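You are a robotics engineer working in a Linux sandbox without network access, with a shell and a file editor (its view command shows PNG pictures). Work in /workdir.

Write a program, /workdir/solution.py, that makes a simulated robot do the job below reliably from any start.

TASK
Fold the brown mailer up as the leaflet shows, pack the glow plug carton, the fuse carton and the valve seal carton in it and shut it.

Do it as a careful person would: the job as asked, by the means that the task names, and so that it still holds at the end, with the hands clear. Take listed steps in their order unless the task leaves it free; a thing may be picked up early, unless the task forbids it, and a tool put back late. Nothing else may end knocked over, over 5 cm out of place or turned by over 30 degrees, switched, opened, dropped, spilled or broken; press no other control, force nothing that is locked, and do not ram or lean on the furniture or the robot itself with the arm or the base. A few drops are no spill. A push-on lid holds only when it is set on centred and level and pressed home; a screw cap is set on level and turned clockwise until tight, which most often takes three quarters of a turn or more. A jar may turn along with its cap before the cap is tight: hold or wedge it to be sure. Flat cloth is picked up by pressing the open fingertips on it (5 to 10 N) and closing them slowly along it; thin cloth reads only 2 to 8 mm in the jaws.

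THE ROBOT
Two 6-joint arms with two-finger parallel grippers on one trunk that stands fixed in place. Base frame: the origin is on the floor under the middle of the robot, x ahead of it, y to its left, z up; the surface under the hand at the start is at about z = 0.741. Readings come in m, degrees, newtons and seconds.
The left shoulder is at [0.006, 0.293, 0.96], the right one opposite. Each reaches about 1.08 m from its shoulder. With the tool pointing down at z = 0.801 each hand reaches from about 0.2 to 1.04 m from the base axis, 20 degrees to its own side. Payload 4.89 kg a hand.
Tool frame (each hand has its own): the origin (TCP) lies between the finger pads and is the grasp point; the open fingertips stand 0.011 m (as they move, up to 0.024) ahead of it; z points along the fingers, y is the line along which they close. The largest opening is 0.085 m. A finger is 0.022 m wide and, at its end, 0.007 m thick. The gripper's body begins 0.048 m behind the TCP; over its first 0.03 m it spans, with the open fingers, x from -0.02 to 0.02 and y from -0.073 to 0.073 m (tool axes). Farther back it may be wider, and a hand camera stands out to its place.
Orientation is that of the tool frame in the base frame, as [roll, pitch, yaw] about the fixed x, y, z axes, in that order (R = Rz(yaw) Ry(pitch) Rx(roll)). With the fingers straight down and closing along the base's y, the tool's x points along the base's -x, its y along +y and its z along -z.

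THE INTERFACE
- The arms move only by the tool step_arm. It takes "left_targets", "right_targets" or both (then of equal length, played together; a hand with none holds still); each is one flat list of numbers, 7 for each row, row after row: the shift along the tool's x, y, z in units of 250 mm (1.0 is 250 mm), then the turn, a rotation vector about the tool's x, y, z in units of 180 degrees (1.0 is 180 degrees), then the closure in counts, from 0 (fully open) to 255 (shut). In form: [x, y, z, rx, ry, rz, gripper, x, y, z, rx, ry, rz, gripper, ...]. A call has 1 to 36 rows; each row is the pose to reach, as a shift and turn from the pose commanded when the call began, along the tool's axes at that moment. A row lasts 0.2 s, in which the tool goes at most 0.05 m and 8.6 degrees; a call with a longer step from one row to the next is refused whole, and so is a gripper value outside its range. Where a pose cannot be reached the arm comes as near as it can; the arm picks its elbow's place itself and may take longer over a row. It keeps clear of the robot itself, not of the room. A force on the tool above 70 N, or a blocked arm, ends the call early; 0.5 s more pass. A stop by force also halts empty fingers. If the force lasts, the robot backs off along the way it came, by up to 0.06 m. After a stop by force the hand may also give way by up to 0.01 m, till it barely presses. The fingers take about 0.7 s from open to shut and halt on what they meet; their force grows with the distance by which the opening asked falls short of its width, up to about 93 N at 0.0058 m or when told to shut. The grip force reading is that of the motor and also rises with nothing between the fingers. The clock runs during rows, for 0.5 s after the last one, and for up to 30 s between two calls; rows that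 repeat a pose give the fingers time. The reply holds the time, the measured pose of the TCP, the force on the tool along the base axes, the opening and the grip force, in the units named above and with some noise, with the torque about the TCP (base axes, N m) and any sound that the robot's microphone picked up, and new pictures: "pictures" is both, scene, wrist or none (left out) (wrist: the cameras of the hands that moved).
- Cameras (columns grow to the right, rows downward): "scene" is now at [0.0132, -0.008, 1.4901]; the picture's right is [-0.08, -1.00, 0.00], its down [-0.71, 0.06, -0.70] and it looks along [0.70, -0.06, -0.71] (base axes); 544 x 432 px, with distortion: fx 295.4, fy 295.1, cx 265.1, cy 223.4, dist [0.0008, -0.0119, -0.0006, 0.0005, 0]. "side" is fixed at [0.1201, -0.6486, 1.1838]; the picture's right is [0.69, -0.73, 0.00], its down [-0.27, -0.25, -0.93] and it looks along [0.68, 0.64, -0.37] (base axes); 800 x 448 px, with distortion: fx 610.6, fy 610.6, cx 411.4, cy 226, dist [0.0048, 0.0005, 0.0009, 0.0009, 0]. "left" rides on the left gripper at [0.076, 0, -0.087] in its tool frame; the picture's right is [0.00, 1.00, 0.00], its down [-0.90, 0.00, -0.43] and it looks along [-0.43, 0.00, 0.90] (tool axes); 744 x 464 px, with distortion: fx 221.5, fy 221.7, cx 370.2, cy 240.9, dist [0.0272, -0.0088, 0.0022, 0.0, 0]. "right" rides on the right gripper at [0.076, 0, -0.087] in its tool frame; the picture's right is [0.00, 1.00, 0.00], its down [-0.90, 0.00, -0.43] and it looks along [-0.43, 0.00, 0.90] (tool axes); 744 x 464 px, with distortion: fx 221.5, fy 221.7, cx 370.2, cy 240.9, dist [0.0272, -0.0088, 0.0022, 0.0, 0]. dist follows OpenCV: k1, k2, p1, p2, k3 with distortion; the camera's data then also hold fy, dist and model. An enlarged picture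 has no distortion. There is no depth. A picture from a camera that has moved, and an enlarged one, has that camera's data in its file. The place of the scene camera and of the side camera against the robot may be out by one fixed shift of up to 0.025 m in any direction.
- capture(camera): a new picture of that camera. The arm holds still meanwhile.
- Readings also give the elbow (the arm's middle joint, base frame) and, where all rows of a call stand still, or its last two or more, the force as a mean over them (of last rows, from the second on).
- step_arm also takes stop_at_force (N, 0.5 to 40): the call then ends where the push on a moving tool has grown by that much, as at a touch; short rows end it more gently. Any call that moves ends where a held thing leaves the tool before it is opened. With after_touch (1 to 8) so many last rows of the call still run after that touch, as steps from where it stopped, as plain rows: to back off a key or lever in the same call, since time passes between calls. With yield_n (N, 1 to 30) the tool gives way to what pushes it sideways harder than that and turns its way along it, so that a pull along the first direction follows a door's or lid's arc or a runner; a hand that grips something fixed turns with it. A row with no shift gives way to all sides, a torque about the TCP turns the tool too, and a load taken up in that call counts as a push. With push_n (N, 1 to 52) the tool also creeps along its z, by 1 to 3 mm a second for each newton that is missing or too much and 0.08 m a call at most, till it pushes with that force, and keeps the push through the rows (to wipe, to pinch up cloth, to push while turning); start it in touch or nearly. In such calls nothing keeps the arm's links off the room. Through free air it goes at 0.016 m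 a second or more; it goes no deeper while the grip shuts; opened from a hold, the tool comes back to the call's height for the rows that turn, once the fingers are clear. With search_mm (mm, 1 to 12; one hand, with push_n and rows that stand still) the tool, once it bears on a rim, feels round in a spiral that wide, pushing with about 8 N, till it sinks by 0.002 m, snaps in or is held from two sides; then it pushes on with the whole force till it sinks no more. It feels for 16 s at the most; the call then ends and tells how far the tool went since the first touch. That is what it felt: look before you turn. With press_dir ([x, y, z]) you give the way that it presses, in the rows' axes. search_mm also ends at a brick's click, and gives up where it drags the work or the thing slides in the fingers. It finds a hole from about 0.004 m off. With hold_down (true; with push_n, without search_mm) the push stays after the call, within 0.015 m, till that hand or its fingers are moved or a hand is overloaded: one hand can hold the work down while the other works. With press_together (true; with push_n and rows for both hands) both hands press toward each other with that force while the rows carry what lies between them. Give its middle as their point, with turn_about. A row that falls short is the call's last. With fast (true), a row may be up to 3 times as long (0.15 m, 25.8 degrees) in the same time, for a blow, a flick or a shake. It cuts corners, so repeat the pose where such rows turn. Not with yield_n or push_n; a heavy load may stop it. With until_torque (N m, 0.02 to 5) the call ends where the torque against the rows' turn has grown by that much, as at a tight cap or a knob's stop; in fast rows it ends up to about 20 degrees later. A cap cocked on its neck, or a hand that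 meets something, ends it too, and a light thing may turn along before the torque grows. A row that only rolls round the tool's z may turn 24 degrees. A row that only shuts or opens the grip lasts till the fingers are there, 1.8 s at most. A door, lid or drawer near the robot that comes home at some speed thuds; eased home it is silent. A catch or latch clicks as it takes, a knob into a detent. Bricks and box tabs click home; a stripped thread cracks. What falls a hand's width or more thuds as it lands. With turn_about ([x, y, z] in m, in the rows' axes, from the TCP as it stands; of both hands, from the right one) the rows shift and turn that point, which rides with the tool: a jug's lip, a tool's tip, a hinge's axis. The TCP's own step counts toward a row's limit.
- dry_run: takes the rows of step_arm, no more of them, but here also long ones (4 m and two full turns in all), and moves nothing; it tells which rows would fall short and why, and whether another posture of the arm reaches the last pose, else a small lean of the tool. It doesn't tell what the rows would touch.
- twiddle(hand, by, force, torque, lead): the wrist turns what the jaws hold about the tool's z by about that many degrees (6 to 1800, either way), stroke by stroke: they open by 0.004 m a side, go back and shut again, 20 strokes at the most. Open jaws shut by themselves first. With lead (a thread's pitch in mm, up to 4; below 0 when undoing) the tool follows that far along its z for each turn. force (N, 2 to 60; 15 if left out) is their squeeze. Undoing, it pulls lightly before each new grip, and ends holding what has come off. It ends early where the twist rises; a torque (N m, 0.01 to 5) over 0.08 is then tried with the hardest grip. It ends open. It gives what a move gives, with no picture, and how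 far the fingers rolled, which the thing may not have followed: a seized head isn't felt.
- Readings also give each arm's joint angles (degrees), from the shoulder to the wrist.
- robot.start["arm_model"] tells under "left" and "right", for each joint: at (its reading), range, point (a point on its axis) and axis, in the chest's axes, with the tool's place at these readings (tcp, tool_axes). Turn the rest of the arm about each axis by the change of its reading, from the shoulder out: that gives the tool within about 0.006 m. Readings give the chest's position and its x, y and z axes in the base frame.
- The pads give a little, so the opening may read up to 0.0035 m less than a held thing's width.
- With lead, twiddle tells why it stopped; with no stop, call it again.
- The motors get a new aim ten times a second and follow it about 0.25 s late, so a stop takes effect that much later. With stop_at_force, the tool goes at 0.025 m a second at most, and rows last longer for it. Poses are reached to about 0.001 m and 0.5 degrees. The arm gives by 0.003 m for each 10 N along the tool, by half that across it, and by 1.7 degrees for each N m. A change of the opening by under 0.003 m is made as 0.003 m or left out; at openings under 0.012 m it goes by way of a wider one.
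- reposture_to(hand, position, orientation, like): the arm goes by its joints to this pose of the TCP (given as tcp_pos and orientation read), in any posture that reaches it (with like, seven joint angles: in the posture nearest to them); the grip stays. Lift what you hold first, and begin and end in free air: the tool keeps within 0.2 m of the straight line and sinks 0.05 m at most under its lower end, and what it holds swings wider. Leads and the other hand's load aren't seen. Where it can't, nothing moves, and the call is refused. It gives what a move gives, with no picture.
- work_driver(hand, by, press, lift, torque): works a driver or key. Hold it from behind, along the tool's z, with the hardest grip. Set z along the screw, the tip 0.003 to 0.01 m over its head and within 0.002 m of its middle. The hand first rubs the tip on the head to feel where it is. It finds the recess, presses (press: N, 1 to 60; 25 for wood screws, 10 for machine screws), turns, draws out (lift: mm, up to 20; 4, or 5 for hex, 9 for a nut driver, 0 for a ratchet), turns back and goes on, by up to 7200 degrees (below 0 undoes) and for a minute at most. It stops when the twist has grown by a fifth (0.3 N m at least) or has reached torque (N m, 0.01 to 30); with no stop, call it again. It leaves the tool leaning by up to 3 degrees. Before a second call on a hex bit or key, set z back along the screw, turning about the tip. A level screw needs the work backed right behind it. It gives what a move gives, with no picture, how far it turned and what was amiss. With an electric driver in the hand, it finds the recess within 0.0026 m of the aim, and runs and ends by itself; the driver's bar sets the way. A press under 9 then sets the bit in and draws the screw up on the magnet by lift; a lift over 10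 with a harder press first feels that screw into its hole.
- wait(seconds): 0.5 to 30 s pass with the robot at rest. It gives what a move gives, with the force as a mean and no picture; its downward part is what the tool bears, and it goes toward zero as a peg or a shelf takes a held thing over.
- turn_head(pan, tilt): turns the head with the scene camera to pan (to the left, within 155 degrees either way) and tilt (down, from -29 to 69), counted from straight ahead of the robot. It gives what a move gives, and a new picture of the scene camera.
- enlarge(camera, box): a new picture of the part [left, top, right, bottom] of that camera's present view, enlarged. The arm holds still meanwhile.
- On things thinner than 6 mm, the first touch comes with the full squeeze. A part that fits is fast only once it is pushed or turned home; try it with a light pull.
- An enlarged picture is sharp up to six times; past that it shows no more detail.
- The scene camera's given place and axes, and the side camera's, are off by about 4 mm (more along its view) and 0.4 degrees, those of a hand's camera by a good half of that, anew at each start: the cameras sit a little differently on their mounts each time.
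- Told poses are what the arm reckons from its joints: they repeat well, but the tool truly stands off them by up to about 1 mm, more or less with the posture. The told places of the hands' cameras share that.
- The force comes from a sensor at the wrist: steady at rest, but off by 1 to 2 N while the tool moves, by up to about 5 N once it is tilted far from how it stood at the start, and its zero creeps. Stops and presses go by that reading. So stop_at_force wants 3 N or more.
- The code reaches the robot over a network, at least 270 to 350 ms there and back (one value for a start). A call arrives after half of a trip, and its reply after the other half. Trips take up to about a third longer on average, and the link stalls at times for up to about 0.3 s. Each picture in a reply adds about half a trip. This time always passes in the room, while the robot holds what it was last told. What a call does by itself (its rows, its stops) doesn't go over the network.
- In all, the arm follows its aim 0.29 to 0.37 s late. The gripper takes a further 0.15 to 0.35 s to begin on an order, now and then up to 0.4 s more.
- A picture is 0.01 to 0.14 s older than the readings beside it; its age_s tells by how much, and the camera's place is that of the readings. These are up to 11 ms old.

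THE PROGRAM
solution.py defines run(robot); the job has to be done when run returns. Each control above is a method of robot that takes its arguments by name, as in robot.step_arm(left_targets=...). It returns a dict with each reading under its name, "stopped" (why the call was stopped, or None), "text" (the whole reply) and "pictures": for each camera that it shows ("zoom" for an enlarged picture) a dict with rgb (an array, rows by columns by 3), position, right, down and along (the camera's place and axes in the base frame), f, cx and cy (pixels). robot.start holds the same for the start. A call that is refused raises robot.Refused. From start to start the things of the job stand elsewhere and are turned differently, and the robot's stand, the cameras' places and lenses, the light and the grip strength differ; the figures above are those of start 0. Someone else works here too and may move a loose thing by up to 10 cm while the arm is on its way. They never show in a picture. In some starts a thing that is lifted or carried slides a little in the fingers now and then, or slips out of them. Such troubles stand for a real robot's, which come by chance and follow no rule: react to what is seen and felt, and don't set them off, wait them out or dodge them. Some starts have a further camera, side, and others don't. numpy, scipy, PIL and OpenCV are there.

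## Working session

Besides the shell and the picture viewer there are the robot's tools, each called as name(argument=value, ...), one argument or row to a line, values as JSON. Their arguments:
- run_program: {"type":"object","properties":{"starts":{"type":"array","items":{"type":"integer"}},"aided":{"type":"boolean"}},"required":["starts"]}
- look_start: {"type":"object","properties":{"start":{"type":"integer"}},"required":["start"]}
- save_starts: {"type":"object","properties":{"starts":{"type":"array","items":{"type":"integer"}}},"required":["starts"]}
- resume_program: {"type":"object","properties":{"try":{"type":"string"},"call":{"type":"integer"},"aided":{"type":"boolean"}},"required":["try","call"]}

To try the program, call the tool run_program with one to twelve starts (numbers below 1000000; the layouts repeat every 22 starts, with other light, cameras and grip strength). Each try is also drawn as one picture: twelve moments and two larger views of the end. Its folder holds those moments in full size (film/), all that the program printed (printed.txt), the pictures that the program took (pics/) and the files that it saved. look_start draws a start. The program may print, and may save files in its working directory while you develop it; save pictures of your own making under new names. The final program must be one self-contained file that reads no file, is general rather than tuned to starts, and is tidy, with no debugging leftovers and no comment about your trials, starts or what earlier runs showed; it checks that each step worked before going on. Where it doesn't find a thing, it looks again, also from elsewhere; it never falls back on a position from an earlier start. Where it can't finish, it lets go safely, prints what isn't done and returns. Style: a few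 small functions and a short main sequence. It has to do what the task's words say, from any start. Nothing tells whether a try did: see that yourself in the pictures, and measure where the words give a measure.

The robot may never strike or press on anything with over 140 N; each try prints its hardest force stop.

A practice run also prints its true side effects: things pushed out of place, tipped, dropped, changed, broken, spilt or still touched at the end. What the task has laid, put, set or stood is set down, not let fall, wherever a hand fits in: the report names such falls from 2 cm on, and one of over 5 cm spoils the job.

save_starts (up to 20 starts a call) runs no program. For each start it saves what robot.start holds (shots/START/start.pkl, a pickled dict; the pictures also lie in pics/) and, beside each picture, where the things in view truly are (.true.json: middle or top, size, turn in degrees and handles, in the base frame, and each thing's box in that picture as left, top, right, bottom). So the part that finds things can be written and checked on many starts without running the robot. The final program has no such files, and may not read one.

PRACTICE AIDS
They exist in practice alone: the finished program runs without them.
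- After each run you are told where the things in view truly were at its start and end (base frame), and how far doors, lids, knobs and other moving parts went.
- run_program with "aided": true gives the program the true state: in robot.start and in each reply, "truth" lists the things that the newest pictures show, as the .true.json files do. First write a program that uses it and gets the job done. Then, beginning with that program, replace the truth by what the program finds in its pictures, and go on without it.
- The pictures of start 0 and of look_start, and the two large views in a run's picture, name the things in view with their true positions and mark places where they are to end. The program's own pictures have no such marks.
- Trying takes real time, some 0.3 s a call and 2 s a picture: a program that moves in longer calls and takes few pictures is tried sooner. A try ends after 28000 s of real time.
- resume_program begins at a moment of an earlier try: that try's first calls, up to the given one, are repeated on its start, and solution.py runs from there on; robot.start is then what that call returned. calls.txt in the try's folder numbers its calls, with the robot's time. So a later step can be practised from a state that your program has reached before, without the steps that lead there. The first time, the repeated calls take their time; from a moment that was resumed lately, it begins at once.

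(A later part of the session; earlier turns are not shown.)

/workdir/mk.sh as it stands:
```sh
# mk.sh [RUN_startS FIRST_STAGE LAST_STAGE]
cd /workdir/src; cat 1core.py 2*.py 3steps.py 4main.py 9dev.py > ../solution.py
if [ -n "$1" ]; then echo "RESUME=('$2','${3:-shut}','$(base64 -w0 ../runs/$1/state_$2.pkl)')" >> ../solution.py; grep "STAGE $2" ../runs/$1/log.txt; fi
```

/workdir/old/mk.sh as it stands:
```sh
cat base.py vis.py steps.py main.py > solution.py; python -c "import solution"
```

```bash
cd /workdir && cat src/2stub.py && cat src/4main.py && cat src/9dev.py
```

```text
CARTONS = {"valve seal": (140, -1), "fuse": (355, 1), "glow plug": (50, 0)}
OUTLINE = np.array([(*p,0) for *_,o in PANELS.values() for a,b in zip(o,np.roll(o,-1,0)) for p in np.linspace(a,b,int(np.linalg.norm(np.subtract(a,b))/15)+2)])
def project(c,P):
    d=P/1000-c['position']; return np.stack([d@c['right'],d@c['down']],-1)/(d@c['along'])[:,None]*c['f']+(c['cx'],c['cy'])
def close_up(robot,P):
    c=SCENE(robot); q=project(c,P); H,W=c['rgb'].shape[:2]
    lo,hi=np.maximum(q.min(0)-10,0),np.minimum(q.max(0)+10,(W,H))
    return robot.enlarge(camera='scene',box=[int(x) for x in (*lo,*hi)])
class Carton(Frame):
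    def __init__(s,arms,name): s.arms=arms; s.name=name; s.scale=1; s.yaw=-90
    def footprint(s): return s.at(np.array([(u,v,0) for u in (-.5,0,.5) for v in (-.5,-.25,0,.25,.5)])*s.size)
    def look(s,hand):
        true_carton(s,shots('carton',[s.arms.robot.capture(camera=hand)],s)); return True
class Mailer(Frame):
    def corners(s): return s.at(np.vstack([on_panel(n,np.c_[p[3],np.zeros(len(p[3]))],s.folds) for n,p in PANELS.items()]))
    def look(s,*free):
        R=s.arms.robot; P=s.corners()
        if free: P=np.vstack([P,s.at([(u,v,z) for u in(-160,160) for v,z in((-90,0),(120,250))])])
        true_box(s,shots('box',[close_up(R,P)]+[R.capture(camera=h) for h in HANDS],s,free),free)
    def contains(s,c): return (np.abs(s.local(c.origin)[:2])<(80,50)).all()
    def look_for_cartons(s):
        T=shots('overview',overview(s.arms),s); true_box(s,T)
        for c in s.cartons: true_carton(c,T)
def overview(arms):
    F=Frame(arms,(560,0,1070),-90)
    F.move({h:[((SIDE[h]*200,0,0),aim(22),85)]*3 for h in HANDS})
    return [arms.robot.capture(camera=h) for h in ('scene',)+HANDS]
def survey(arms):
    box=Mailer(arms,(0,0,0),0); box.folds=dict.fromkeys(PANELS,0); box.cartons=[Carton(arms,n) for n in CARTONS]
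    rs=overview(arms); T=shots('overview',rs,box); true_box(box,T); z=box.origin[2]=T['brown mailer']['foot_top_z'][0]*1000
    feel_table(box); log('table felt %.1f true %.1f'%(box.origin[2],z)); box.look()
    F=Frame(arms,(min(box.origin[0],800),*box.origin[1:]),-90)
    F.move({h:[((SIDE[h]*150,0,200),aim(15,0,0,SIDE[h]),85)]*3 for h in HANDS})
    shots('calib',[arms.robot.capture(camera=h) for h in HANDS],box)
    box.look_for_cartons()
    x=np.arange(480,780.); y=np.arange(-400,401,8.); best=(0,)
    for k in np.arange(-0.2,0.2,0.004):
        P=np.stack(np.broadcast_arrays(x[:,None]+k*y,y,box.origin[2]),-1); g=[]
        for r,h in zip(rs[1:],HANDS):
            c=r['pictures'][h]; q=project_old(c,P).astype(np.float32)
            g.append(cv2.remap(np.log(c['rgb'].astype(np.float32)+8),q[...,0],q[...,1],cv2.INTER_LINEAR,borderValue=(np.nan,)*3).mean(-1))
        g=np.concatenate(g,1); step=np.nan_to_num(np.clip(g[4:]-g[:-4],-0.6,0.6)).mean(1); i=step.argmax(); best=max(best,(step[i],x[i+2],k))
    _,x0,k=best; y=np.clip(box.origin[1],-50,50); log('edge',best)
    table=Frame(arms,(x0+k*y,y,box.origin[2]),-90-np.degrees(np.arctan(k)))
    table.spots=table.at([(u+y-box.origin[1],v,0) for u in range(-480,481,20) for v in range(80,240,20)])
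    return box,table
def project_old(cam,P):
    d=np.asarray(P,float)/1000-cam['position']; z=np.maximum(d@cam['along'],1e-3)
    x,y=d@cam['right']/z,d@cam['down']/z
    k=cam.get('dist')
    if k is not None:
        r2=np.minimum(x*x+y*y,4.5); s=1+k[0]*r2+k[1]*r2**2+k[4]*r2**3
        x,y=x*s+2*k[2]*x*y+k[3]*(r2+2*x*x), y*s+k[2]*(r2+2*y*y)+2*k[3]*x*y
    return np.clip(np.stack([cam['f']*x+cam['cx'],cam.get('fy',cam['f'])*y+cam['cy']],-1),-9999,9999)


# ---------------------------------------------------------------- the job

def feel_table(box):
    """Take the table's height from a touch on the blank."""
    hand = "left" if box.origin[1] > 0 else "right"
    spot = Frame(box.arms, box.origin, -90)
    spot.go(hand, ((0, 0, 150), aim(15)), ((0, 0, 22), aim(15)), ((0, 0, 22), aim(15)))
    box.arms.tare(hand)
    if not spot.shift(hand, (0, 0, -40), step=2.5, stop_at_force=5):
        raise Unfinished("the table is not where it was seen")
    box.arms.bear(8, hand)
    place, attitude = box.arms.measured(hand)
    box.origin[2] = place[2] + attitude[2, 2] * tip_reach(0) - tip_radius(attitude) - CARD
    release(box, hand)


def raise_walls(box, table):
    until(lambda: box.folds["back wall"] > 64, lambda: fold_back_wall(box, table), "the back wall is not raised")
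    until(lambda: box.folds["front wall"] > 63, lambda: fold_front_wall(box), "the front wall is not raised")


def run(robot):
    arms = Arms(robot)
    try:
        box, table = survey(arms)
        clear_way(box, table)
        raise_walls(box, table)
        prepare_sides(box, table)
        close_sides(box)
        pack(box)
        fold_lid_flaps(box, table)
        shut(box)
    except Unfinished as trouble:
        print("Not done:", trouble)


# ---------------------------------------------------------------- development only
import pickle, sys, time, traceback
np.set_printoptions(precision=1, suppress=True, linewidth=220)
DEV=dict(call=0,log=[],shots=[],scene=None)
def short(n): return ''.join(w[0] for w in n.split())
def log(*a):
    with open('log.txt','a') as f: print(*a,file=f)
def where():
    f=sys._getframe(1); out=[]
    while f and f.f_code.co_name not in('run','job'):
        if f.f_code.co_name not in('send','dev_send','move','go','shift','sweep','until','<lambda>','step','shots','jaws','look','dev_look'): out.append(f.f_code.co_name)
        f=f.f_back
    return '<'.join(out[:2])
def SCENE(robot):
    if DEV['scene'] is None: DEV['scene']=(robot.start.get('pictures') or {}).get('scene') or robot.capture(camera='scene')['pictures']['scene']
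    return DEV['scene']
class Counted:
    def __init__(s,robot): s.r=robot; s.start=robot.start; s.Refused=robot.Refused
    def __getattr__(s,n):
        def f(**k):
            r=getattr(s.r,n)(**k); DEV['call']+=1; r['call']=DEV['call']; return r
        return f
plain_send=Arms.send
def dev_send(s,batch,**o):
    n=plain_send(s,batch,**o); r=s.reading; B=DEV.get('box'); t=f"{DEV['call']} {r['clock']:.0f}s {where()}"
    for h in HANDS:
        F=vec(*r[h+'_ft_force'])
        if B is not None and (h in batch or np.abs(F).max()>7):
            p,R=s.measured(h); w=s.opening(h)
            t+=f" | {h[0]} {B.local(p+R[:,2]*tip_reach(w))} F{(F@turn(UP,B.yaw)).round().astype(int)}"+(f' w{w:.1f} g{s.squeeze(h):.0f}' if w>0.5 else '')
    odd=[l[:170] for l in r['text'].split('\n') if not l.startswith(('clock','left_','right_','chest','head','stops so')) and not any(k in l for k in('joints allow','as much as was asked'))]
    log(t,*(['!!']+odd if odd else [])); return n
Arms.send=dev_send
def shots(kind,replies,thing,free=()):
    T={t['name']:t for r in replies for t in r.get('truth') or []}
    if isinstance(thing,Mailer): DEV['box']=thing
    pics=[{**{k:v for k,v in c.items() if k!='rgb'},'name':n,'png':cv2.imencode('.png',c['rgb'])[1]} for r in replies for n,c in r['pictures'].items()]
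    with open('shots.pkl','ab') as f:
        pickle.dump(dict(kind=kind,call=DEV['call'],where=where(),free=free,truth=T,pics=pics,reading={k:v for k,v in thing.arms.reading.items() if k not in('pictures','text','truth')},
            prior={k:v for k,v in vars(thing).items() if k not in('arms','cartons')}),f)
    return T
def true_pose(T):
    m=T['brown mailer']; a=np.radians(m['yaw']); c=vec(*m['centre']); ang=[]
    for n,t in T.items():
        if 'outer wall' in n or ('wall top' in n and abs(t['centre'][2]-c[2])<0.01):
            d=vec(*t['pivot'])-c; b=np.arctan2(d[1],d[0])+(np.pi if 'left' in n else 0)
            ang.append((b-a+np.pi)%(2*np.pi)-np.pi)
    return c*1000,np.degrees(a+np.clip(np.mean(ang or [0]),-0.008,0.008))
def true_folds(T):
    now={n[13:]:t['now'] for n,t in T.items() if 'now' in t}
    if 'brown mailer' not in T: return now
    F=Frame(None,*true_pose(T))
    def piv(*ends): 
        p=[F.local(vec(*t['pivot'])*1000)[1:] for n,t in T.items() if n.endswith(ends) and 'pivot' in t]; return np.mean(p,0) if p else None
    for n,ends,sg in(('back wall',('back ear','mailer lid'),1),('front wall',('front ear',),-1)):
        p=piv(*ends)
        if n not in now and p is not None: now[n]=np.degrees(np.arctan2(p[1],sg*p[0]-56.5))
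    p=piv('wing','tuck flap')
    if 'lid' not in now and p is not None and 'back wall' in now:
        b=now['back wall']; now['lid']=wrap(np.degrees(np.arctan2(p[1]-68.7*sin(b),p[0]-56.5-68.7*cos(b)))-b)
    return now
def true_box(B,T,free=()):
    if 'brown mailer' not in T: log('   mailer not in truth'); c,yaw=B.origin,B.yaw
    else: c,yaw=true_pose(T)
    d=B.local(c); dy=wrap(yaw-B.yaw); B.origin=vec(*c[:2],B.origin[2]); B.yaw=yaw
    now=true_folds(T)
    for n in free:
        if n not in now: now[n]=90 if n=='lid' else next(v for k,v in (('back wall',73),('front wall',69),('ear',82),('outer',41),('inner',90),('tuck',57),('wing',84)) if k in n); log('   assumed',n)
    for h in HANDS:
        if h+' inner wall' in free and now.get(h+' wall top',80)>60:
            for n,a in ((' outer wall',90),(' wall top',80),(' front ear',89.5),(' back ear',89.5)): now.setdefault(h+n,a)
            if 'brown mailer '+h+' inner wall' not in T: now[h+' inner wall']=99
    if 'lid' in free and 'tuck flap' not in now and now['lid']>85: now['tuck flap']=90
    log(f"{DEV['call']}    LOOK {where()} moved {d} {dy:.1f}",*[f'{short(n)}={a:.0f}' for n,a in sorted(now.items()) if abs(a-B.folds[n])>1.5])
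    B.folds.update(now)
def true_carton(C,T):
    t=T.get(C.name+' carton')
    if t is None: log('   no truth for',C.name); return
    L,W,H=vec(*t['size'])*1000; C.size=vec(W,L,H); o=vec(*t['centre'][:2],t['foot_top_z'][0])*1000; C.yaw+=wrap(t['yaw']-90-C.yaw,180)
    if np.linalg.norm(o-getattr(C,'origin',0))>1.5: log('   carton',C.name,DEV['box'].local(o),round(C.yaw-DEV['box'].yaw),C.size,'tilt',t['tilt'])
    C.origin=o
STAGES='clear_way raise_walls prepare_sides close_sides pack fold_lid_flaps shut'.split()
RESUME=None
def staged(name):
    plain=globals()[name]
    def f(box,*rest):
        if rest: DEV['table']=rest[0]
        A=box.arms; keep=A.robot,A.reading; A.robot=None; A.reading={k:v for k,v in A.reading.items() if k not in('pictures','truth')}
        with open(f'state_{name}.pkl','wb') as out: pickle.dump((DEV['call'],box,DEV['table']),out)
        A.robot,A.reading=keep; log(DEV['call'],'==== STAGE',name); DEV['stage']=name
        return plain(box,*rest)
    globals()[name]=f
for _n in STAGES: staged(_n)
import types; _m=sys.modules['sol']=types.ModuleType('sol')
for _n,_c in list(globals().items()):
    if isinstance(_c,type) and _c.__module__==Counted.__module__ and _c is not Counted: _c.__module__='sol'; setattr(_m,_n,_c)
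def resumed(robot):
    import base64
    DEV['call'],box,table=pickle.loads(base64.b64decode(RESUME[2])); box.arms.robot=robot; assert abs(robot.start.get('clock',0)-box.arms.reading['clock'])<8 or 'clock' not in robot.start; DEV.update(box=box,table=table)
    for n in STAGES[STAGES.index(RESUME[0]):STAGES.index(RESUME[1])+1]: globals()[n](*(box,table)[:1 if n in('close_sides','pack','shut') else 2])
job=run
def run(robot):
    try: (resumed if RESUME else job)(Counted(robot))
    except Exception: print(traceback.format_exc()[-700:])
    B=DEV['box']; print(DEV.get('stage'),DEV['call'],*[f'{short(n)}={a:.0f}' for n,a in B.folds.items() if abs(a-90)>4 and n!='floor'])
```

```bash
cd /workdir && cat src/3steps.py
```

```text
# ---------------------------------------------------------------- holding and moving the mailer

def until(done, step, what, tries=3):
    """Repeat a step until its result is there."""
    for _ in range(tries):
        if done():
            return
        step()
    if not done():
        raise Unfinished(what)


def park(box, *hands):
    """Lift the hands clear, to where their cameras see the mailer."""
    view, ways = Frame(box.arms, (min(box.origin[0], 780), *box.origin[1:]), -90), {}
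    for hand in hands:
        pose = view.tip(hand)
        rest = ((SIDE[hand] * 270, -50, 220), aim(15), pose[2])
        ways[hand] = [offset(pose, 0, 0, max(0, 170 - pose[0][2])), rest, rest, rest]
    view.move(ways)
    for hand in hands:
        box.arms.sync(hand)


def press(frame, force, poses, clear=140):
    """Bring the fingertips down on spots, given as poses, and bear on them."""
    poses = {hand: offset(pose, 0, 0, tip_radius(pose[1])) for hand, pose in poses.items()}
    frame.move({hand: [offset(pose, 0, 0, clear)] + [offset(pose, 0, 0, 12)] * 2
                for hand, pose in poses.items()})
    for hand in poses:
        frame.arms.tare(hand)
    frame.move({hand: [offset(pose, 0, 0, -0.25 * force)] for hand, pose in poses.items()}, step=4)
    frame.arms.bear(force, *poses)


def release(box, *hands):
    box.move({hand: [offset(box.tip(hand), 0, 0, 30)] for hand in hands}, step=10)
    park(box, *hands)


def grip_wall(box, hand):
    """Take hold of a finished side wall."""
    side, attitude = SIDE[hand], aim(8)
    box.go(hand, ((side * 190, -50, 150), attitude, 30), ((side * 95, -50, 130), attitude, 30),
           ((side * 95, -32, 90), attitude, 30))
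    box.go(hand, ((side * 95, -25, 37), attitude, 30), step=15)
    box.go(hand, ((side * 95, -25, 34), attitude, 4), step=0.6)
    if not 6 < box.arms.opening(hand) < 14:
        raise Unfinished(f"the {hand} wall is not in the jaws")


def drop_wall(box, hand):
    box.arms.jaws(hand, 30)
    box.shift(hand, (0, -7, 55), step=20)
    box.shift(hand, (SIDE[hand] * 40, -40, 30))
    park(box, hand)


def slide(box, hand, origin, yaw):
    """Move the mailer over the table with the hand that holds it."""
    pose = box.tip(hand)
    box.origin, box.yaw = origin, yaw
    box.go(hand, pose, step=10)


def shove(box, table, hand, depth):
    """Push the front or back wall at its foot, from inside, till the floor's middle is so far from the table's edge."""
    u, v, _ = table.local(box.origin)
    way = np.sign(depth - v)
    foot = ((0, 44 * way, CARD + 5), aim(7 + 7 * way), 60)
    box.go(hand, offset(foot, 0, -44 * way, 140), offset(foot, 0, -30 * way, 20))
    box.go(hand, offset(foot, 0, -15 * way, 0), foot, step=8)
    slide(box, hand, table.at((u, depth, 0)), table.yaw)
    box.go(hand, offset(foot, 0, -30 * way, 20), offset(foot, 0, -44 * way, 140))
    park(box, hand)
    box.look()


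# ---------------------------------------------------------------- bringing the blank to the table's edge

OVERHANG = 62
NOTCHES = vec((149, -58.5, 0), (149, 58.5, 0), (88, 226, 0))
NOTCH_PAIRS = [vec(NOTCHES[a] * (-side, 1, 1), NOTCHES[b] * (side, 1, 1))
               for a, b in ((1, 1), (0, 1), (1, 0), (0, 0), (0, 2), (2, 0)) for side in (1, -1)]


def safe_depth(swing):
    """How far in a turned blank must lie: a panel that is wholly off the table catches on its edge."""
    depths = [-(vec(*outline) @ (-sin(swing), cos(swing))).max() for *_, outline in PANELS.values()]
    return max(OVERHANG + min(3 * abs(swing), 60), max(depths) + min(abs(swing), 12))


def route(box, table):
    """Places of the blank on its way: shifted to the work place, then turned square to the table's edge."""
    start, swing = table.local(box.origin), wrap(table.yaw - box.yaw)
    near = vec(np.clip(start[0], -20, 20), safe_depth(swing), 0)
    steps = int(np.linalg.norm(near - start) / 10) + 1
    way = [(spot, swing) for spot in np.linspace(start, near, steps, endpoint=False)]
    way += [((near[0], safe_depth(left), 0), left) for left in np.linspace(swing, 0, int(abs(swing) / 4) + 2)]
    if abs(swing) < 5:
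        way = [(spot, swing * left) for spot, left in zip(np.linspace(start, way[-1][0], 20), np.linspace(1, 0, 20))]
    return [Frame(box.arms, table.at(spot), table.yaw - left, box.scale) for spot, left in way]


def in_notch(hand, place, notch, camera, clear=1, height=0.7):
    """Pose with one finger just off the table in a notch, its pad and its side against the card's edges."""
    inward = place.local(vec(*ARM_BASE[hand], place.origin[2])) - notch
    along, outward = vec(cos(camera), sin(camera), 0), np.sign(notch)
    across = outward * (1 - np.abs(along))
    lean = np.clip((np.linalg.norm(inward - 21 * across) - WRIST_REACH - 10) / max(4 * unit(inward) @ along, 1), 0, 28)
    attitude = turn(np.cross(UP, across), 5) @ aim(lean, camera, camera)
    tip = notch + (11 + clear) * outward - 41 * across + (0, 0, height + 11 * sin(lean) + 3)
    return place.pose(tip, attitude, 60)


def stroke(places, notches):
    """How many of the places the fingers in these notches reach, whether both end pushing, and the hands' rolls."""
    best = 0, False, None
    for ahead in (0, 35):
        yaw = places[0].yaw + np.clip(places[-1].yaw - places[0].yaw, -ahead, ahead)
        cameras = [90 * round((22 * SIDE[hand] - 180 - yaw) / 90) for hand in HANDS]
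        for count, (last, place) in enumerate(zip(places[:1] + places, places), 1):
            left, right = map(in_notch, HANDS, (place, place), notches, cameras)
            pushing = ((place.local(last.at(notches)) - notches)[:, 1] * notches[:, 1] > -1).all()
            room = min(spare_reach("left", left) + 20, spare_reach("right", right) + 20, left[0][1] - right[0][1] - 170)
            if room < 0 or not (pushing or notches[:, 1].prod() < 0):
                break
            best = max(best, (count, pushing, cameras), key=lambda option: option[:2])
    return best


def drag_blank(box, table):
    """Take the blank along its route between two fingers set in notches of its outline."""
    places = route(box, table)
    count, _, cameras, notches = max(((*stroke(places, pair), pair) for pair in NOTCH_PAIRS), key=lambda x: x[:2])
    if count < 2:
        raise Unfinished("the blank lies where the hands cannot move it")

    def visit(*stops, **options):
        return box.arms.move({hand: [in_notch(hand, place, notch, camera, *gaps) for place, *gaps in stops]
                              for hand, notch, camera in zip(HANDS, notches, cameras)}, **options)

    visit((box, 6, 140), (box, 6, 20))
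    visit((box, 6), (box, 1), step=5)
    visit(*[(place, 1) for place in places[:count]], step=20, stop_at_force=10)
    box.origin, box.yaw = places[count - 1].origin, places[count - 1].yaw
    box.move({hand: [offset(box.tip(hand), *3 * np.sign(notch))] for hand, notch in zip(HANDS, notches)})
    release(box, *HANDS)
    box.look()


def lay_at_edge(box, table):
    """Lay the blank square to the table's edge with its front wall overhanging."""
    def done():
        u, v, _ = table.local(box.origin)
        return abs(u) < 35 and -6 < v - OVERHANG < 5 and abs(wrap(box.yaw - table.yaw)) < 1.8
    until(done, lambda: drag_blank(box, table), "the blank is not at the table's edge", tries=10)


# ---------------------------------------------------------------- front and back walls, ears, side flaps

def rocker(far, near, swing=0):
    """Left hand with one fingertip over the floor and one over the front wall, each at its height."""
    tilt = turn((cos(-135), sin(-135), 0), np.degrees(np.arcsin((near - far) / 86.5)))
    attitude = turn(UP, swing) @ tilt @ aim(50, -135, -135)
    return vec(-72, -35, CARD + tip_radius(attitude) + far) - 43.25 * attitude[:, 1], attitude, 80


def under_lid(angle, v=262, *attitude):
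    return behind("back wall", (60, v), {"back wall": angle}, aim(*attitude or (58, -22)))


def get_under_lid(box):
    """See-saw the blank on the table's edge, put a finger under its far end and pin the floor."""
    start = under_lid(max(12.5, box.folds["back wall"] - 12))
    box.move({"left": [rocker(120, 110), rocker(30, 10), rocker(30, 10)],
              "right": [offset(start, 130, 0, 110), offset(start, 130, 0, 8)]})
    box.arms.tare("left")
    if box.folds["back wall"] < 22:
        box.go("left", rocker(11, -13), step=3)
        box.go("right", start, step=20)
        box.go("left", rocker(2, -12), step=2)
    else:
        box.go("right", start, step=20)
    box.go("left", rocker(-5, 3), *[rocker(-5, 3, swing) for swing in (8, 16, 24, 32, 40)], rocker(-7, -7, 45), step=4)
    box.arms.bear(30, "left")


def fold_back_wall(box, table):
    if box.folds["back wall"] < 8:
        lay_at_edge(box, table)
    get_under_lid(box)
    keys = vec((95, 262, 58, -22, -90), (108, 240, 40, -10, -60), (120, 200, 22, 10, -30),
               (126, 150, 15, 20, -15), (130, 110, 15, 20, -15)).T

    def over(angle):
        return under_lid(angle, *[np.interp(angle, keys[0], key) for key in keys[1:]])

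    box.sweep("right", over, max(14, box.folds["back wall"] - 12), 105, 22)
    box.sweep("right", over, 105, 148, 22)
    box.go("right", under_lid(133, 125, 15, 20, -15), under_lid(115, 150, 30, 0, -50),
           under_lid(95, 170, 55, 0), under_lid(62, 175, 60, 15), step=15)
    box.shift("right", (130, 0, 0))
    box.shift("left", (0, 0, 25), step=10)
    box.shift("left", (0, -30, 30))
    park(box, *HANDS)
    box.look("back wall")


def fold_front_wall(box):
    attitude = aim(48, -135, -135)

    def under(angle):
        return behind("front wall", (-50, -108), {"front wall": angle}, attitude)

    box.go("left", ((-50, -147, 110), attitude), ((-50, -147, 20), attitude))
    press(box, 32, {"right": ((45, 26, CARD), aim(6), 60)})
    box.go("left", ((-50, -147, -32), attitude), ((-50, -108, -32), attitude), step=12)
    box.sweep("left", under, -25, 148, 32)
    box.sweep("left", under, 148, 55, 9)
    box.shift("left", (-20, -20, 30))
    park(box, "left")
    release(box, "right")
    box.look("front wall")


def fold_ear(box, hand, end):
    side, name, angles = SIDE[hand], f"{hand} {end} ear", range(0, 151, 30)
    v, leans, towards = {"back": (80, (50, 50, 48, 45, 35, 25), (25, 5, -10, -18, -30, -50)),
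                         "front": (-80, (50, 48, 45, 40, 25, 14), (-25, -10, 0, 10, 25, 60))}[end]

    def against(angle, gap=0):
        attitude = aim(np.interp(angle, angles, leans), np.interp(angle, angles, towards), side=side)
        return behind(name, (side * 137, v), {"front wall": 75, "back wall": 75, name: angle}, attitude, gap)

    start = against(0, 22)
    box.go(hand, offset(start, side * 45, 0, 130), offset(start, side * 45, 0, 10))
    box.go(hand, start, step=20)
    box.sweep(hand, against, -6, 158, 26, step=8)
    box.sweep(hand, against, 158, 60, 8)
    box.shift(hand, (side * 45, 0, 80))


def fold_ears(box, hand):
    def open_ends():
        return [end for end in ("back", "front") if box.folds[f"{hand} {end} ear"] < 68]

    def step():
        for end in open_ends():
            fold_ear(box, hand, end)
        park(box, hand)
        box.look(f"{hand} back ear", f"{hand} front ear")
    until(lambda: not open_ends(), step, f"the {hand} ears are not folded in")


def crease_side(box, hand):
    """Lift a side flap by the corner that overhangs the table, so that it stays off the table."""
    side, name = SIDE[hand], hand + " outer wall"
    attitude = aim(50, -42, -70, side)

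    def under(angle):
        return behind(name, (side * 152, -40), {name: angle}, attitude)

    start = ((side * 150, -40, -46), attitude)
    box.go(hand, offset(start, side * 30, -38, 140), offset(start, side * 30, -38, 8))
    box.go(hand, start, step=12)
    box.sweep(hand, under, -28, 90, 25)
    box.sweep(hand, under, 90, 30, 8)
    box.shift(hand, (side * 35, -42, 20))
    park(box, hand)
    box.look(name)


def prepare_side(box, table, hand):
    """Fold one side's ears in and raise its flap, while the other hand bears on the floor."""
    holder, side = OTHER[hand], SIDE[hand]
    until(lambda: 2 < table.local(box.at((side * 150, 0, 0)))[1] < 18, lambda: shove(box, table, holder, 10),
          f"the {hand} flap does not overhang the table")
    press(box, 28, {holder: ((-side * 38, 8, CARD), aim(15, 0, 0, -side), 30)})
    fold_ears(box, hand)
    until(lambda: box.folds[hand + " outer wall"] > 33, lambda: crease_side(box, hand), f"the {hand} flap lies flat")
    release(box, holder)
    box.look()


def prepare_sides(box, table):
    for hand in HANDS:
        prepare_side(box, table, hand)
    until(lambda: table.local(box.origin)[1] > 70, lambda: shove(box, table, "left", 95), "the mailer overhangs")


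# ---------------------------------------------------------------- side walls

def draw_walls_up(box, hand):
    """Bear on one side's ears and pinch them together, which stands the front and back walls up."""
    side = SIDE[hand]

    def on_ears(share):
        return (side * (101 - 7 * share), 0, 67 - 13 * share), aim(0, 0, 0, side), 85 - 64 * share

    box.go(hand, offset(on_ears(0), 0, 0, 100), offset(on_ears(0), 0, 0, 18))
    box.go(hand, on_ears(0), step=4)
    box.sweep(hand, on_ears, 0, 0.7, 6)


def roll_side(box, hand):
    """Stand a side flap up, bend it over the ears and swing its end down inside."""
    side, attitude = SIDE[hand], aim(28)

    def outside(angle):
        return (side * (143.3 + 143.7 * cos(angle)), 15, 143.7 * sin(angle) - 16.5), attitude, 62

    def over(angle):
        return ((side * (135.8 - 54 * sin(angle) + 1.5 * cos(angle)), 15, 75.5 + 54 * cos(angle) + 1.5 * sin(angle)),
                attitude, 62)

    def inside(angle):
        radius = np.interp(angle, (0, 60, 85), (42, 58, 53))
        inner, outer = 91.6 - radius * cos(angle) - 1.5 * sin(angle), np.interp(angle, (15, 40), (112, 101))
        return (side * (inner + outer) / 2, 15, 75.5 - radius * sin(angle) + 1.5 * cos(angle)), attitude, outer - inner

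    rest = box.folds[hand + " outer wall"] - 5
    box.go(hand, offset(outside(rest), side * 15, 0, 110), offset(outside(rest), side * 15, 0, -5))
    box.sweep(hand, outside, rest, 88, 14)
    box.sweep(hand, over, 0, 90, 18)
    box.sweep(hand, inside, 0, 85, 17)


def latch_side(box, hand):
    """Pinch the double wall flat and press its tabs into their slots."""
    arms = box.arms
    clicks = arms.clicks

    def on_wall(height, opening):
        return (SIDE[hand] * 95, 15, height), aim(28), opening

    box.go(hand, on_wall(24, 9), *[on_wall(25, 0)] * 5)
    arms.jaws(hand, 9.3)
    arms.tare(hand)
    for height in range(12, -12, -3):
        box.go(hand, on_wall(height, 9.3), step=2)
        if arms.load(hand) > (20 if arms.clicks >= clicks + 2 else 50):
            break
    box.go(hand, on_wall(15, 9.3), on_wall(17, 24), on_wall(30, 24), step=5)
    box.go(hand, on_wall(90, 24), step=15)
    park(box, hand)


def is_latched(box, hand):
    return box.folds[hand + " outer wall"] > 84 and box.folds[hand + " wall top"] + box.folds[hand + " inner wall"] > 165


def close_side(box, hand):
    def step():
        roll_side(box, hand)
        latch_side(box, hand)
        box.look(hand + " inner wall")
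    until(lambda: is_latched(box, hand), step, f"the {hand} wall is not locked", tries=1)


def close_sides(box):
    draw_walls_up(box, "left")
    box.look("front wall", "back wall")
    close_side(box, "right")
    release(box, "left")
    box.look()
    grip_wall(box, "right")
    box.look()
    close_side(box, "left")
    drop_wall(box, "right")
    box.look()


# ---------------------------------------------------------------- cartons

def astride(height, opening):
    return (0, 0, height), aim(15), min(opening, 85)


def draw_nearer(carton, line, hand, distance):
    """Hook the fingertips behind a far carton and draw it along the line toward the arm."""
    slant = carton.yaw - line.yaw
    behind_it = 0.5 / np.max(np.abs([sin(slant), cos(slant)]) / carton.size[:2])
    hook = ((0, behind_it + 26, 12), aim(40), 0)
    line.go(hand, offset(hook, 0, -90, 130), offset(hook, 0, -20, 32))
    if not line.go(hand, offset(hook, 0, 0, 20), hook, step=5, stop_at_force=5):
        line.shift(hand, (0, -distance, 0), step=10, stop_at_force=8)
    line.shift(hand, (0, 0, 30), step=10)
    line.go(hand, ((0, -100 - distance, 200), aim(15), 85))


def take(carton, hand):
    """Close in on a carton by feel, since a quick or hard grip dents it, and lift it. Tells whether it is held."""
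    arms, planned = carton.arms, carton.origin
    carton.go(hand, offset(astride(200, 85), 0, -35, 0), astride(60, 85), astride(60, 85))
    if not carton.look(hand) or np.linalg.norm(carton.origin - planned) > 15:
        return False
    width, _, height = carton.size
    carton.go(hand, astride(height + 10, width + 20))
    if carton.go(hand, astride(7, width + 20), step=4, stop_at_force=5):
        return False
    carton.go(hand, astride(6, width + 6), step=0.15)
    for opening in width + np.arange(4, -9, -2):
        if arms.squeeze(hand) < 5:
            arms.jaws(hand, opening)
    carton.shift(hand, (0, 0, 30), step=10)
    return holds(arms, hand)


def holds(arms, hand):
    return arms.squeeze(hand) > 2.5


def carry(frame, hand, *way):
    for pose in way:
        if holds(frame.arms, hand):
            frame.go(hand, (*pose, frame.arms.goal[hand][2]), step=30)


def set_down(frame, hand, pose):
    """Lower the held carton until it touches, then let go."""
    carry(frame, hand, offset(pose, 0, 0, 28))
    if holds(frame.arms, hand):
        frame.shift(hand, (0, 0, -30), step=3, stop_at_force=4)
        frame.arms.jaws(hand, frame.arms.opening(hand) + 7)
        frame.shift(hand, -85 * pose[1][:, 2], step=20)


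def handle(carton, box, deliver):
    """One go at getting hold of a carton and delivering it; ends with a look at the result."""
    hand = "left" if carton.origin[1] > box.origin[1] else "right"
    outward = carton.origin[:2] - ARM_BASE[hand]
    line = Frame(box.arms, carton.origin, np.degrees(np.arctan2(outward[1], outward[0])) - 90)
    carton.yaw = line.yaw + wrap(carton.yaw - line.yaw, 180)
    spare = spare_reach(hand, carton.pose(*astride(0, 85)))
    if spare < -15:
        draw_nearer(carton, line, hand, 15 - spare)
    elif take(carton, hand):
        deliver(hand)
    park(box, hand)
    box.look_for_cartons()


def clear_way(box, table):
    """Set aside the cartons that lie where the blank has to go, or that the raised lid would screen."""
    def gaps(points):
        swept = np.vstack([place.at(OUTLINE) for place in route(box, table)])
        return np.minimum(cdist(points, swept).min(axis=1), np.abs(table.local(points)[:, 0]) - 200)

    def in_way():
        return [carton for carton in box.cartons if gaps(carton.footprint()).min() < 18]

    def aside(carton, hand):
        others = [other.origin for other in box.cartons if other is not carton]
        spots = table.spots[np.linalg.norm(table.spots[:, :2] - ARM_BASE[hand], axis=1) < WRIST_REACH]
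        room = np.min([gaps(spots) - carton.size[1] / 2 - 35, cdist(spots, others).min(axis=1) - 115,
                       SIDE[hand] * table.local(spots)[:, 0] - 320], axis=0)
        spot = spots[np.argmax(10 * np.minimum(room, 0) - np.linalg.norm(spots - carton.origin, axis=1))]
        set_down(table, hand, (table.local(spot) + (0, 0, 6), aim(15)))

    def step():
        carton = in_way()[0]
        handle(carton, box, lambda hand: aside(carton, hand))
    until(lambda: not in_way(), step, "a carton lies in the blank's way", tries=9)


def put_in(carton, box, hand):
    """The two short cartons lie side by side on the floor and the long one across them."""
    side = CARTONS[carton.name][1]
    if side:
        pose = ((side * (61 - carton.size[0] / 2), 3, CARD + 9), turn((0, 1, 0), -8 * side) @ aim(15))
    else:
        layer = max(other.size[2] for other in box.cartons if other is not carton)
        pose = ((0, -14, CARD + layer + 5), aim(15, 0, 0, SIDE[hand]))
    beside = vec(SIDE[hand] * 240, -20, 36), pose[1]
    carry(box, hand, beside)
    box.look()
    carry(box, hand, offset(beside, 0, 0, 62), offset(pose, -12 * side, 0, 98 - pose[0][2]))
    set_down(box, hand, pose)


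def pack(box):
    box.look_for_cartons()
    for carton in box.cartons:
        until(lambda: box.contains(carton), lambda: handle(carton, box, lambda hand: put_in(carton, box, hand)),
              f"the {carton.name} carton is not packed", tries=7)


# ---------------------------------------------------------------- lid

def fold_tuck_flap(box):
    """Pinch the flap with the left hand and bend it forward."""
    def pinch(lid, flap, opening=1, out=0):
        folds = {"back wall": 90, "lid": lid, "tuck flap": flap}
        return on_panel("tuck flap", (-48, 257 + out, CARD / 2), folds), aim(lid + flap, -90, 180), opening

    rest = box.folds["lid"], box.folds["tuck flap"]
    box.go("left", ((-200, 0, 265), aim(0, 0, 180), 50), pinch(*rest, 50, 60))
    box.go("left", pinch(*rest, 50), step=15)
    box.go("left", pinch(*rest))
    box.sweep("left", lambda k: pinch(*np.array(rest) * (1 - k) + vec(-32, 112) * k), 0, 1, 15)
    box.sweep("left", lambda k: pinch(-32 + 40 * k, 112 - 54 * k), 0, 1, 9)
    box.go("left", pinch(8, 58, 40))
    box.go("left", pinch(5, 58, 40, 70), step=15)
    park(box, "left")
    box.look("tuck flap")


def fold_wing(box, hand):
    """Sweep a wing inward with one finger while the other backs the lid."""
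    side, attitude = SIDE[hand], aim(55, 0, 0, SIDE[hand])

    def around(angle, gap=0):
        off = 1.5 + 6.3 * sin(angle) + 3.25 * abs(cos(angle)) + gap
        v = 59.75 - 38 * sin(angle) + off * cos(angle)
        opening = np.interp(angle, (90, 130), (62, 58 - v))
        return (side * (87.2 + 38 * cos(angle) + off * sin(angle)), v + opening / 2, 108), attitude, opening

    start = around(0, 22)
    box.go(hand, offset(start, side * 70, 0, 110), offset(start, side * 70, 0, 30))
    box.go(hand, start, step=20)
    box.sweep(hand, around, 0, 165, 27, step=8)
    box.go(hand, ((side * 53, 33, 108), attitude, 60), ((side * 125, 33, 118), attitude, 60), step=10)
    box.shift(hand, (side * 40, 0, 40))
    park(box, hand)
    box.look(hand + " lid wing")


def fold_lid_flaps(box, table):
    grip_wall(box, "right")
    slide(box, "right", table.at((table.origin[1] - 170, 100, 0)), -90)
    box.look()
    until(lambda: box.folds["tuck flap"] > 45, lambda: fold_tuck_flap(box), "the tuck flap is not folded")
    until(lambda: box.folds["left lid wing"] > 75, lambda: fold_wing(box, "left"), "the left wing is not folded")
    drop_wall(box, "right")
    box.look()
    grip_wall(box, "left")
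    box.look()
    until(lambda: box.folds["right lid wing"] > 75, lambda: fold_wing(box, "right"), "the right wing is not folded")
    drop_wall(box, "left")
    box.look()


def straddle(lid, flap, on_flap, on_lid):
    """Left hand with one fingertip on the flap and one on the lid, so far from the crease between them."""
    folds = {"back wall": 90, "lid": lid, "tuck flap": flap}
    near, far = on_panel("tuck flap", (5, 235.2 + on_flap, 0), folds), on_panel("lid", (5, 235.2 - on_lid, 0), folds)
    span = far - near
    return (near + far) / 2, aim(np.degrees(np.arctan2(span[2], span[1])), -90, 180), np.linalg.norm(span)


def shut_lid(box):
    """Keep the flap bent in while the lid comes down, then press the lid home."""
    lid = max(0, box.folds["lid"] - 2)

    def above(height):
        return on_panel("lid", (5, 240 + height, 8), {"back wall": 90, "lid": lid}), aim(lid, -90, 180), 70

    box.go("left", ((-200, 0, 260), aim(0, 0, 180), 70), above(60))
    box.go("left", above(0), step=8)
    lid = min(lid, 30)
    box.go("left", straddle(lid, 100, 40, 16), straddle(lid, 112, 40, 22), step=4)
    box.sweep("left", lambda angle: straddle(angle, 112 + angle / 10, 40, 22 + angle / 6), lid, 60, 20)
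    box.go("left", straddle(66, 100, 30, 30), straddle(70, 70, 30, 30), straddle(80, 35, 28, 30),
           straddle(90, 0, 25, 30), straddle(94, 0, 25, 30), step=4)
    release(box, "left")
    box.look("lid")


def shut(box):
    rim = ((92, 20, 72), aim(42, 0))
    box.go("right", offset(rim, 70, 0, 50))
    press(box, 22, {"right": rim}, clear=25)
    box.look()
    until(lambda: box.folds["lid"] > 85 and box.folds["tuck flap"] > 80, lambda: shut_lid(box), "the lid is not shut")
    release(box, "right")
    box.look()
```

```bash
cd /workdir && sh mk.sh && cat lg.sh z.sh shotlib.py && cat tmp/simdrag.py
```

```text
# lg.sh RUN START FROM TO [pattern]
f=$(find /workdir/runs/$1_start$2 -name log.txt); awk -v a=${3:-0} -v b=${4:-99999} '{ if ($1+0>0) n=$1+0; if (n>=a && n<=b) print }' $f | grep -E "${5:-.}" | grep -v "park<[^!]*$" | sed -E 's/\[ +/[/g; s/ +/ /g; s/\. / /g; s/\.\]/]/g' | cut -c1-${6:-210}
# tile the zoom pictures of a run
python - "$@" <<'P'
import sys,glob,cv2,numpy as np
d=sorted(glob.glob('runs/*'+sys.argv[1]+'*'))[-1]; f=sorted(glob.glob(d+'/pics/*'+(sys.argv[2] if len(sys.argv)>2 else 'zoom')+'.png'))
if len(sys.argv)>3: f=eval('f['+sys.argv[3]+']')
ims=[cv2.imread(x) for x in f]; ims=[cv2.resize(i,(int(i.shape[1]*420/i.shape[0]),420)) for i in ims]
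W=max(i.shape[1] for i in ims); ims=[cv2.copyMakeBorder(i,0,0,0,W-i.shape[1],0) for i in ims]; n=2 if W>600 or len(ims) in(2,4) else 3; n=min(n,len(ims))
ims+=[ims[0]*0]*(-len(ims)%n)
cv2.imwrite('tmp/a.png',np.vstack([np.hstack(ims[i:i+n]) for i in range(0,len(ims),n)])); print([x[-14:] for x in f])
P
import pickle,glob,cv2,numpy as np
def load_shots(path):
    out=[]
    with open(path if path.endswith('.pkl') else f'/workdir/runs/{path}/shots.pkl','rb') as f:
        while True:
            try: out.append(pickle.load(f))
            except EOFError: return out
def pics(s): return [{**c,'rgb':cv2.imdecode(c['png'],1)} for c in s['pics']]
import sys,pickle; sys.path.insert(0,'/workdir')
from solution import *
L=pickle.load(open('/workdir/tmp/lay.pkl','rb'))
def sim(o,yaw,x0,k):
    box=Frame(None,o,yaw); y=np.clip(o[1],-50,50); table=Frame(None,(x0+k*y,y,o[2]),-90-np.degrees(np.arctan(k))); out=[round(min(table.local(box.at(np.c_[p[3],np.zeros(len(p[3]))]))[:,1].max() for p in PANELS.values()))]
    for i in range(8):
        u,v,_=table.local(box.origin)
        if abs(u)<30 and abs(v-63)<4 and abs(wrap(box.yaw-table.yaw))<1.5: return out
        places=route(box,table); n=max(NOTCH_PAIRS,key=lambda p:stroke(places,p)[:2]); c,p,cams=stroke(places,n)
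        if c<2: return out+['STUCK',(round(u),round(v),round(box.yaw))]
        lean=max(np.degrees(np.arcsin(abs(in_notch(h,b,x,cm)[1][2,0]))) for h,x,cm in zip(HANDS,n,cams) for b in places[:c])
        out.append(''.join('ABD'[[-58.5,58.5,226].index(x[1])] for x in n)+f'{c}/{len(places)}{"p" if p else ""}'+(f'L{lean:.0f}' if lean>1 else '')); box=places[c-1]
    return out+['MANY']
for s,l in L.items(): print(s,l['o'][:2],l['yaw'],round(l['x0']),*sim(l['o'],l['yaw'],l['x0'],l['k']))
rng=np.random.default_rng(0); bad=0
for i in range(50):
    x0=rng.uniform(565,665); a=(vec(x0+rng.uniform(90,250),rng.uniform(-150,150),740),rng.uniform(-180,180),x0,rng.uniform(-.12,.12)); r=sim(*a)
    if 'STUCK' in r or 'MANY' in r: bad+=1; print(a[0],round(a[1]),round(x0),r)
print(bad)
```

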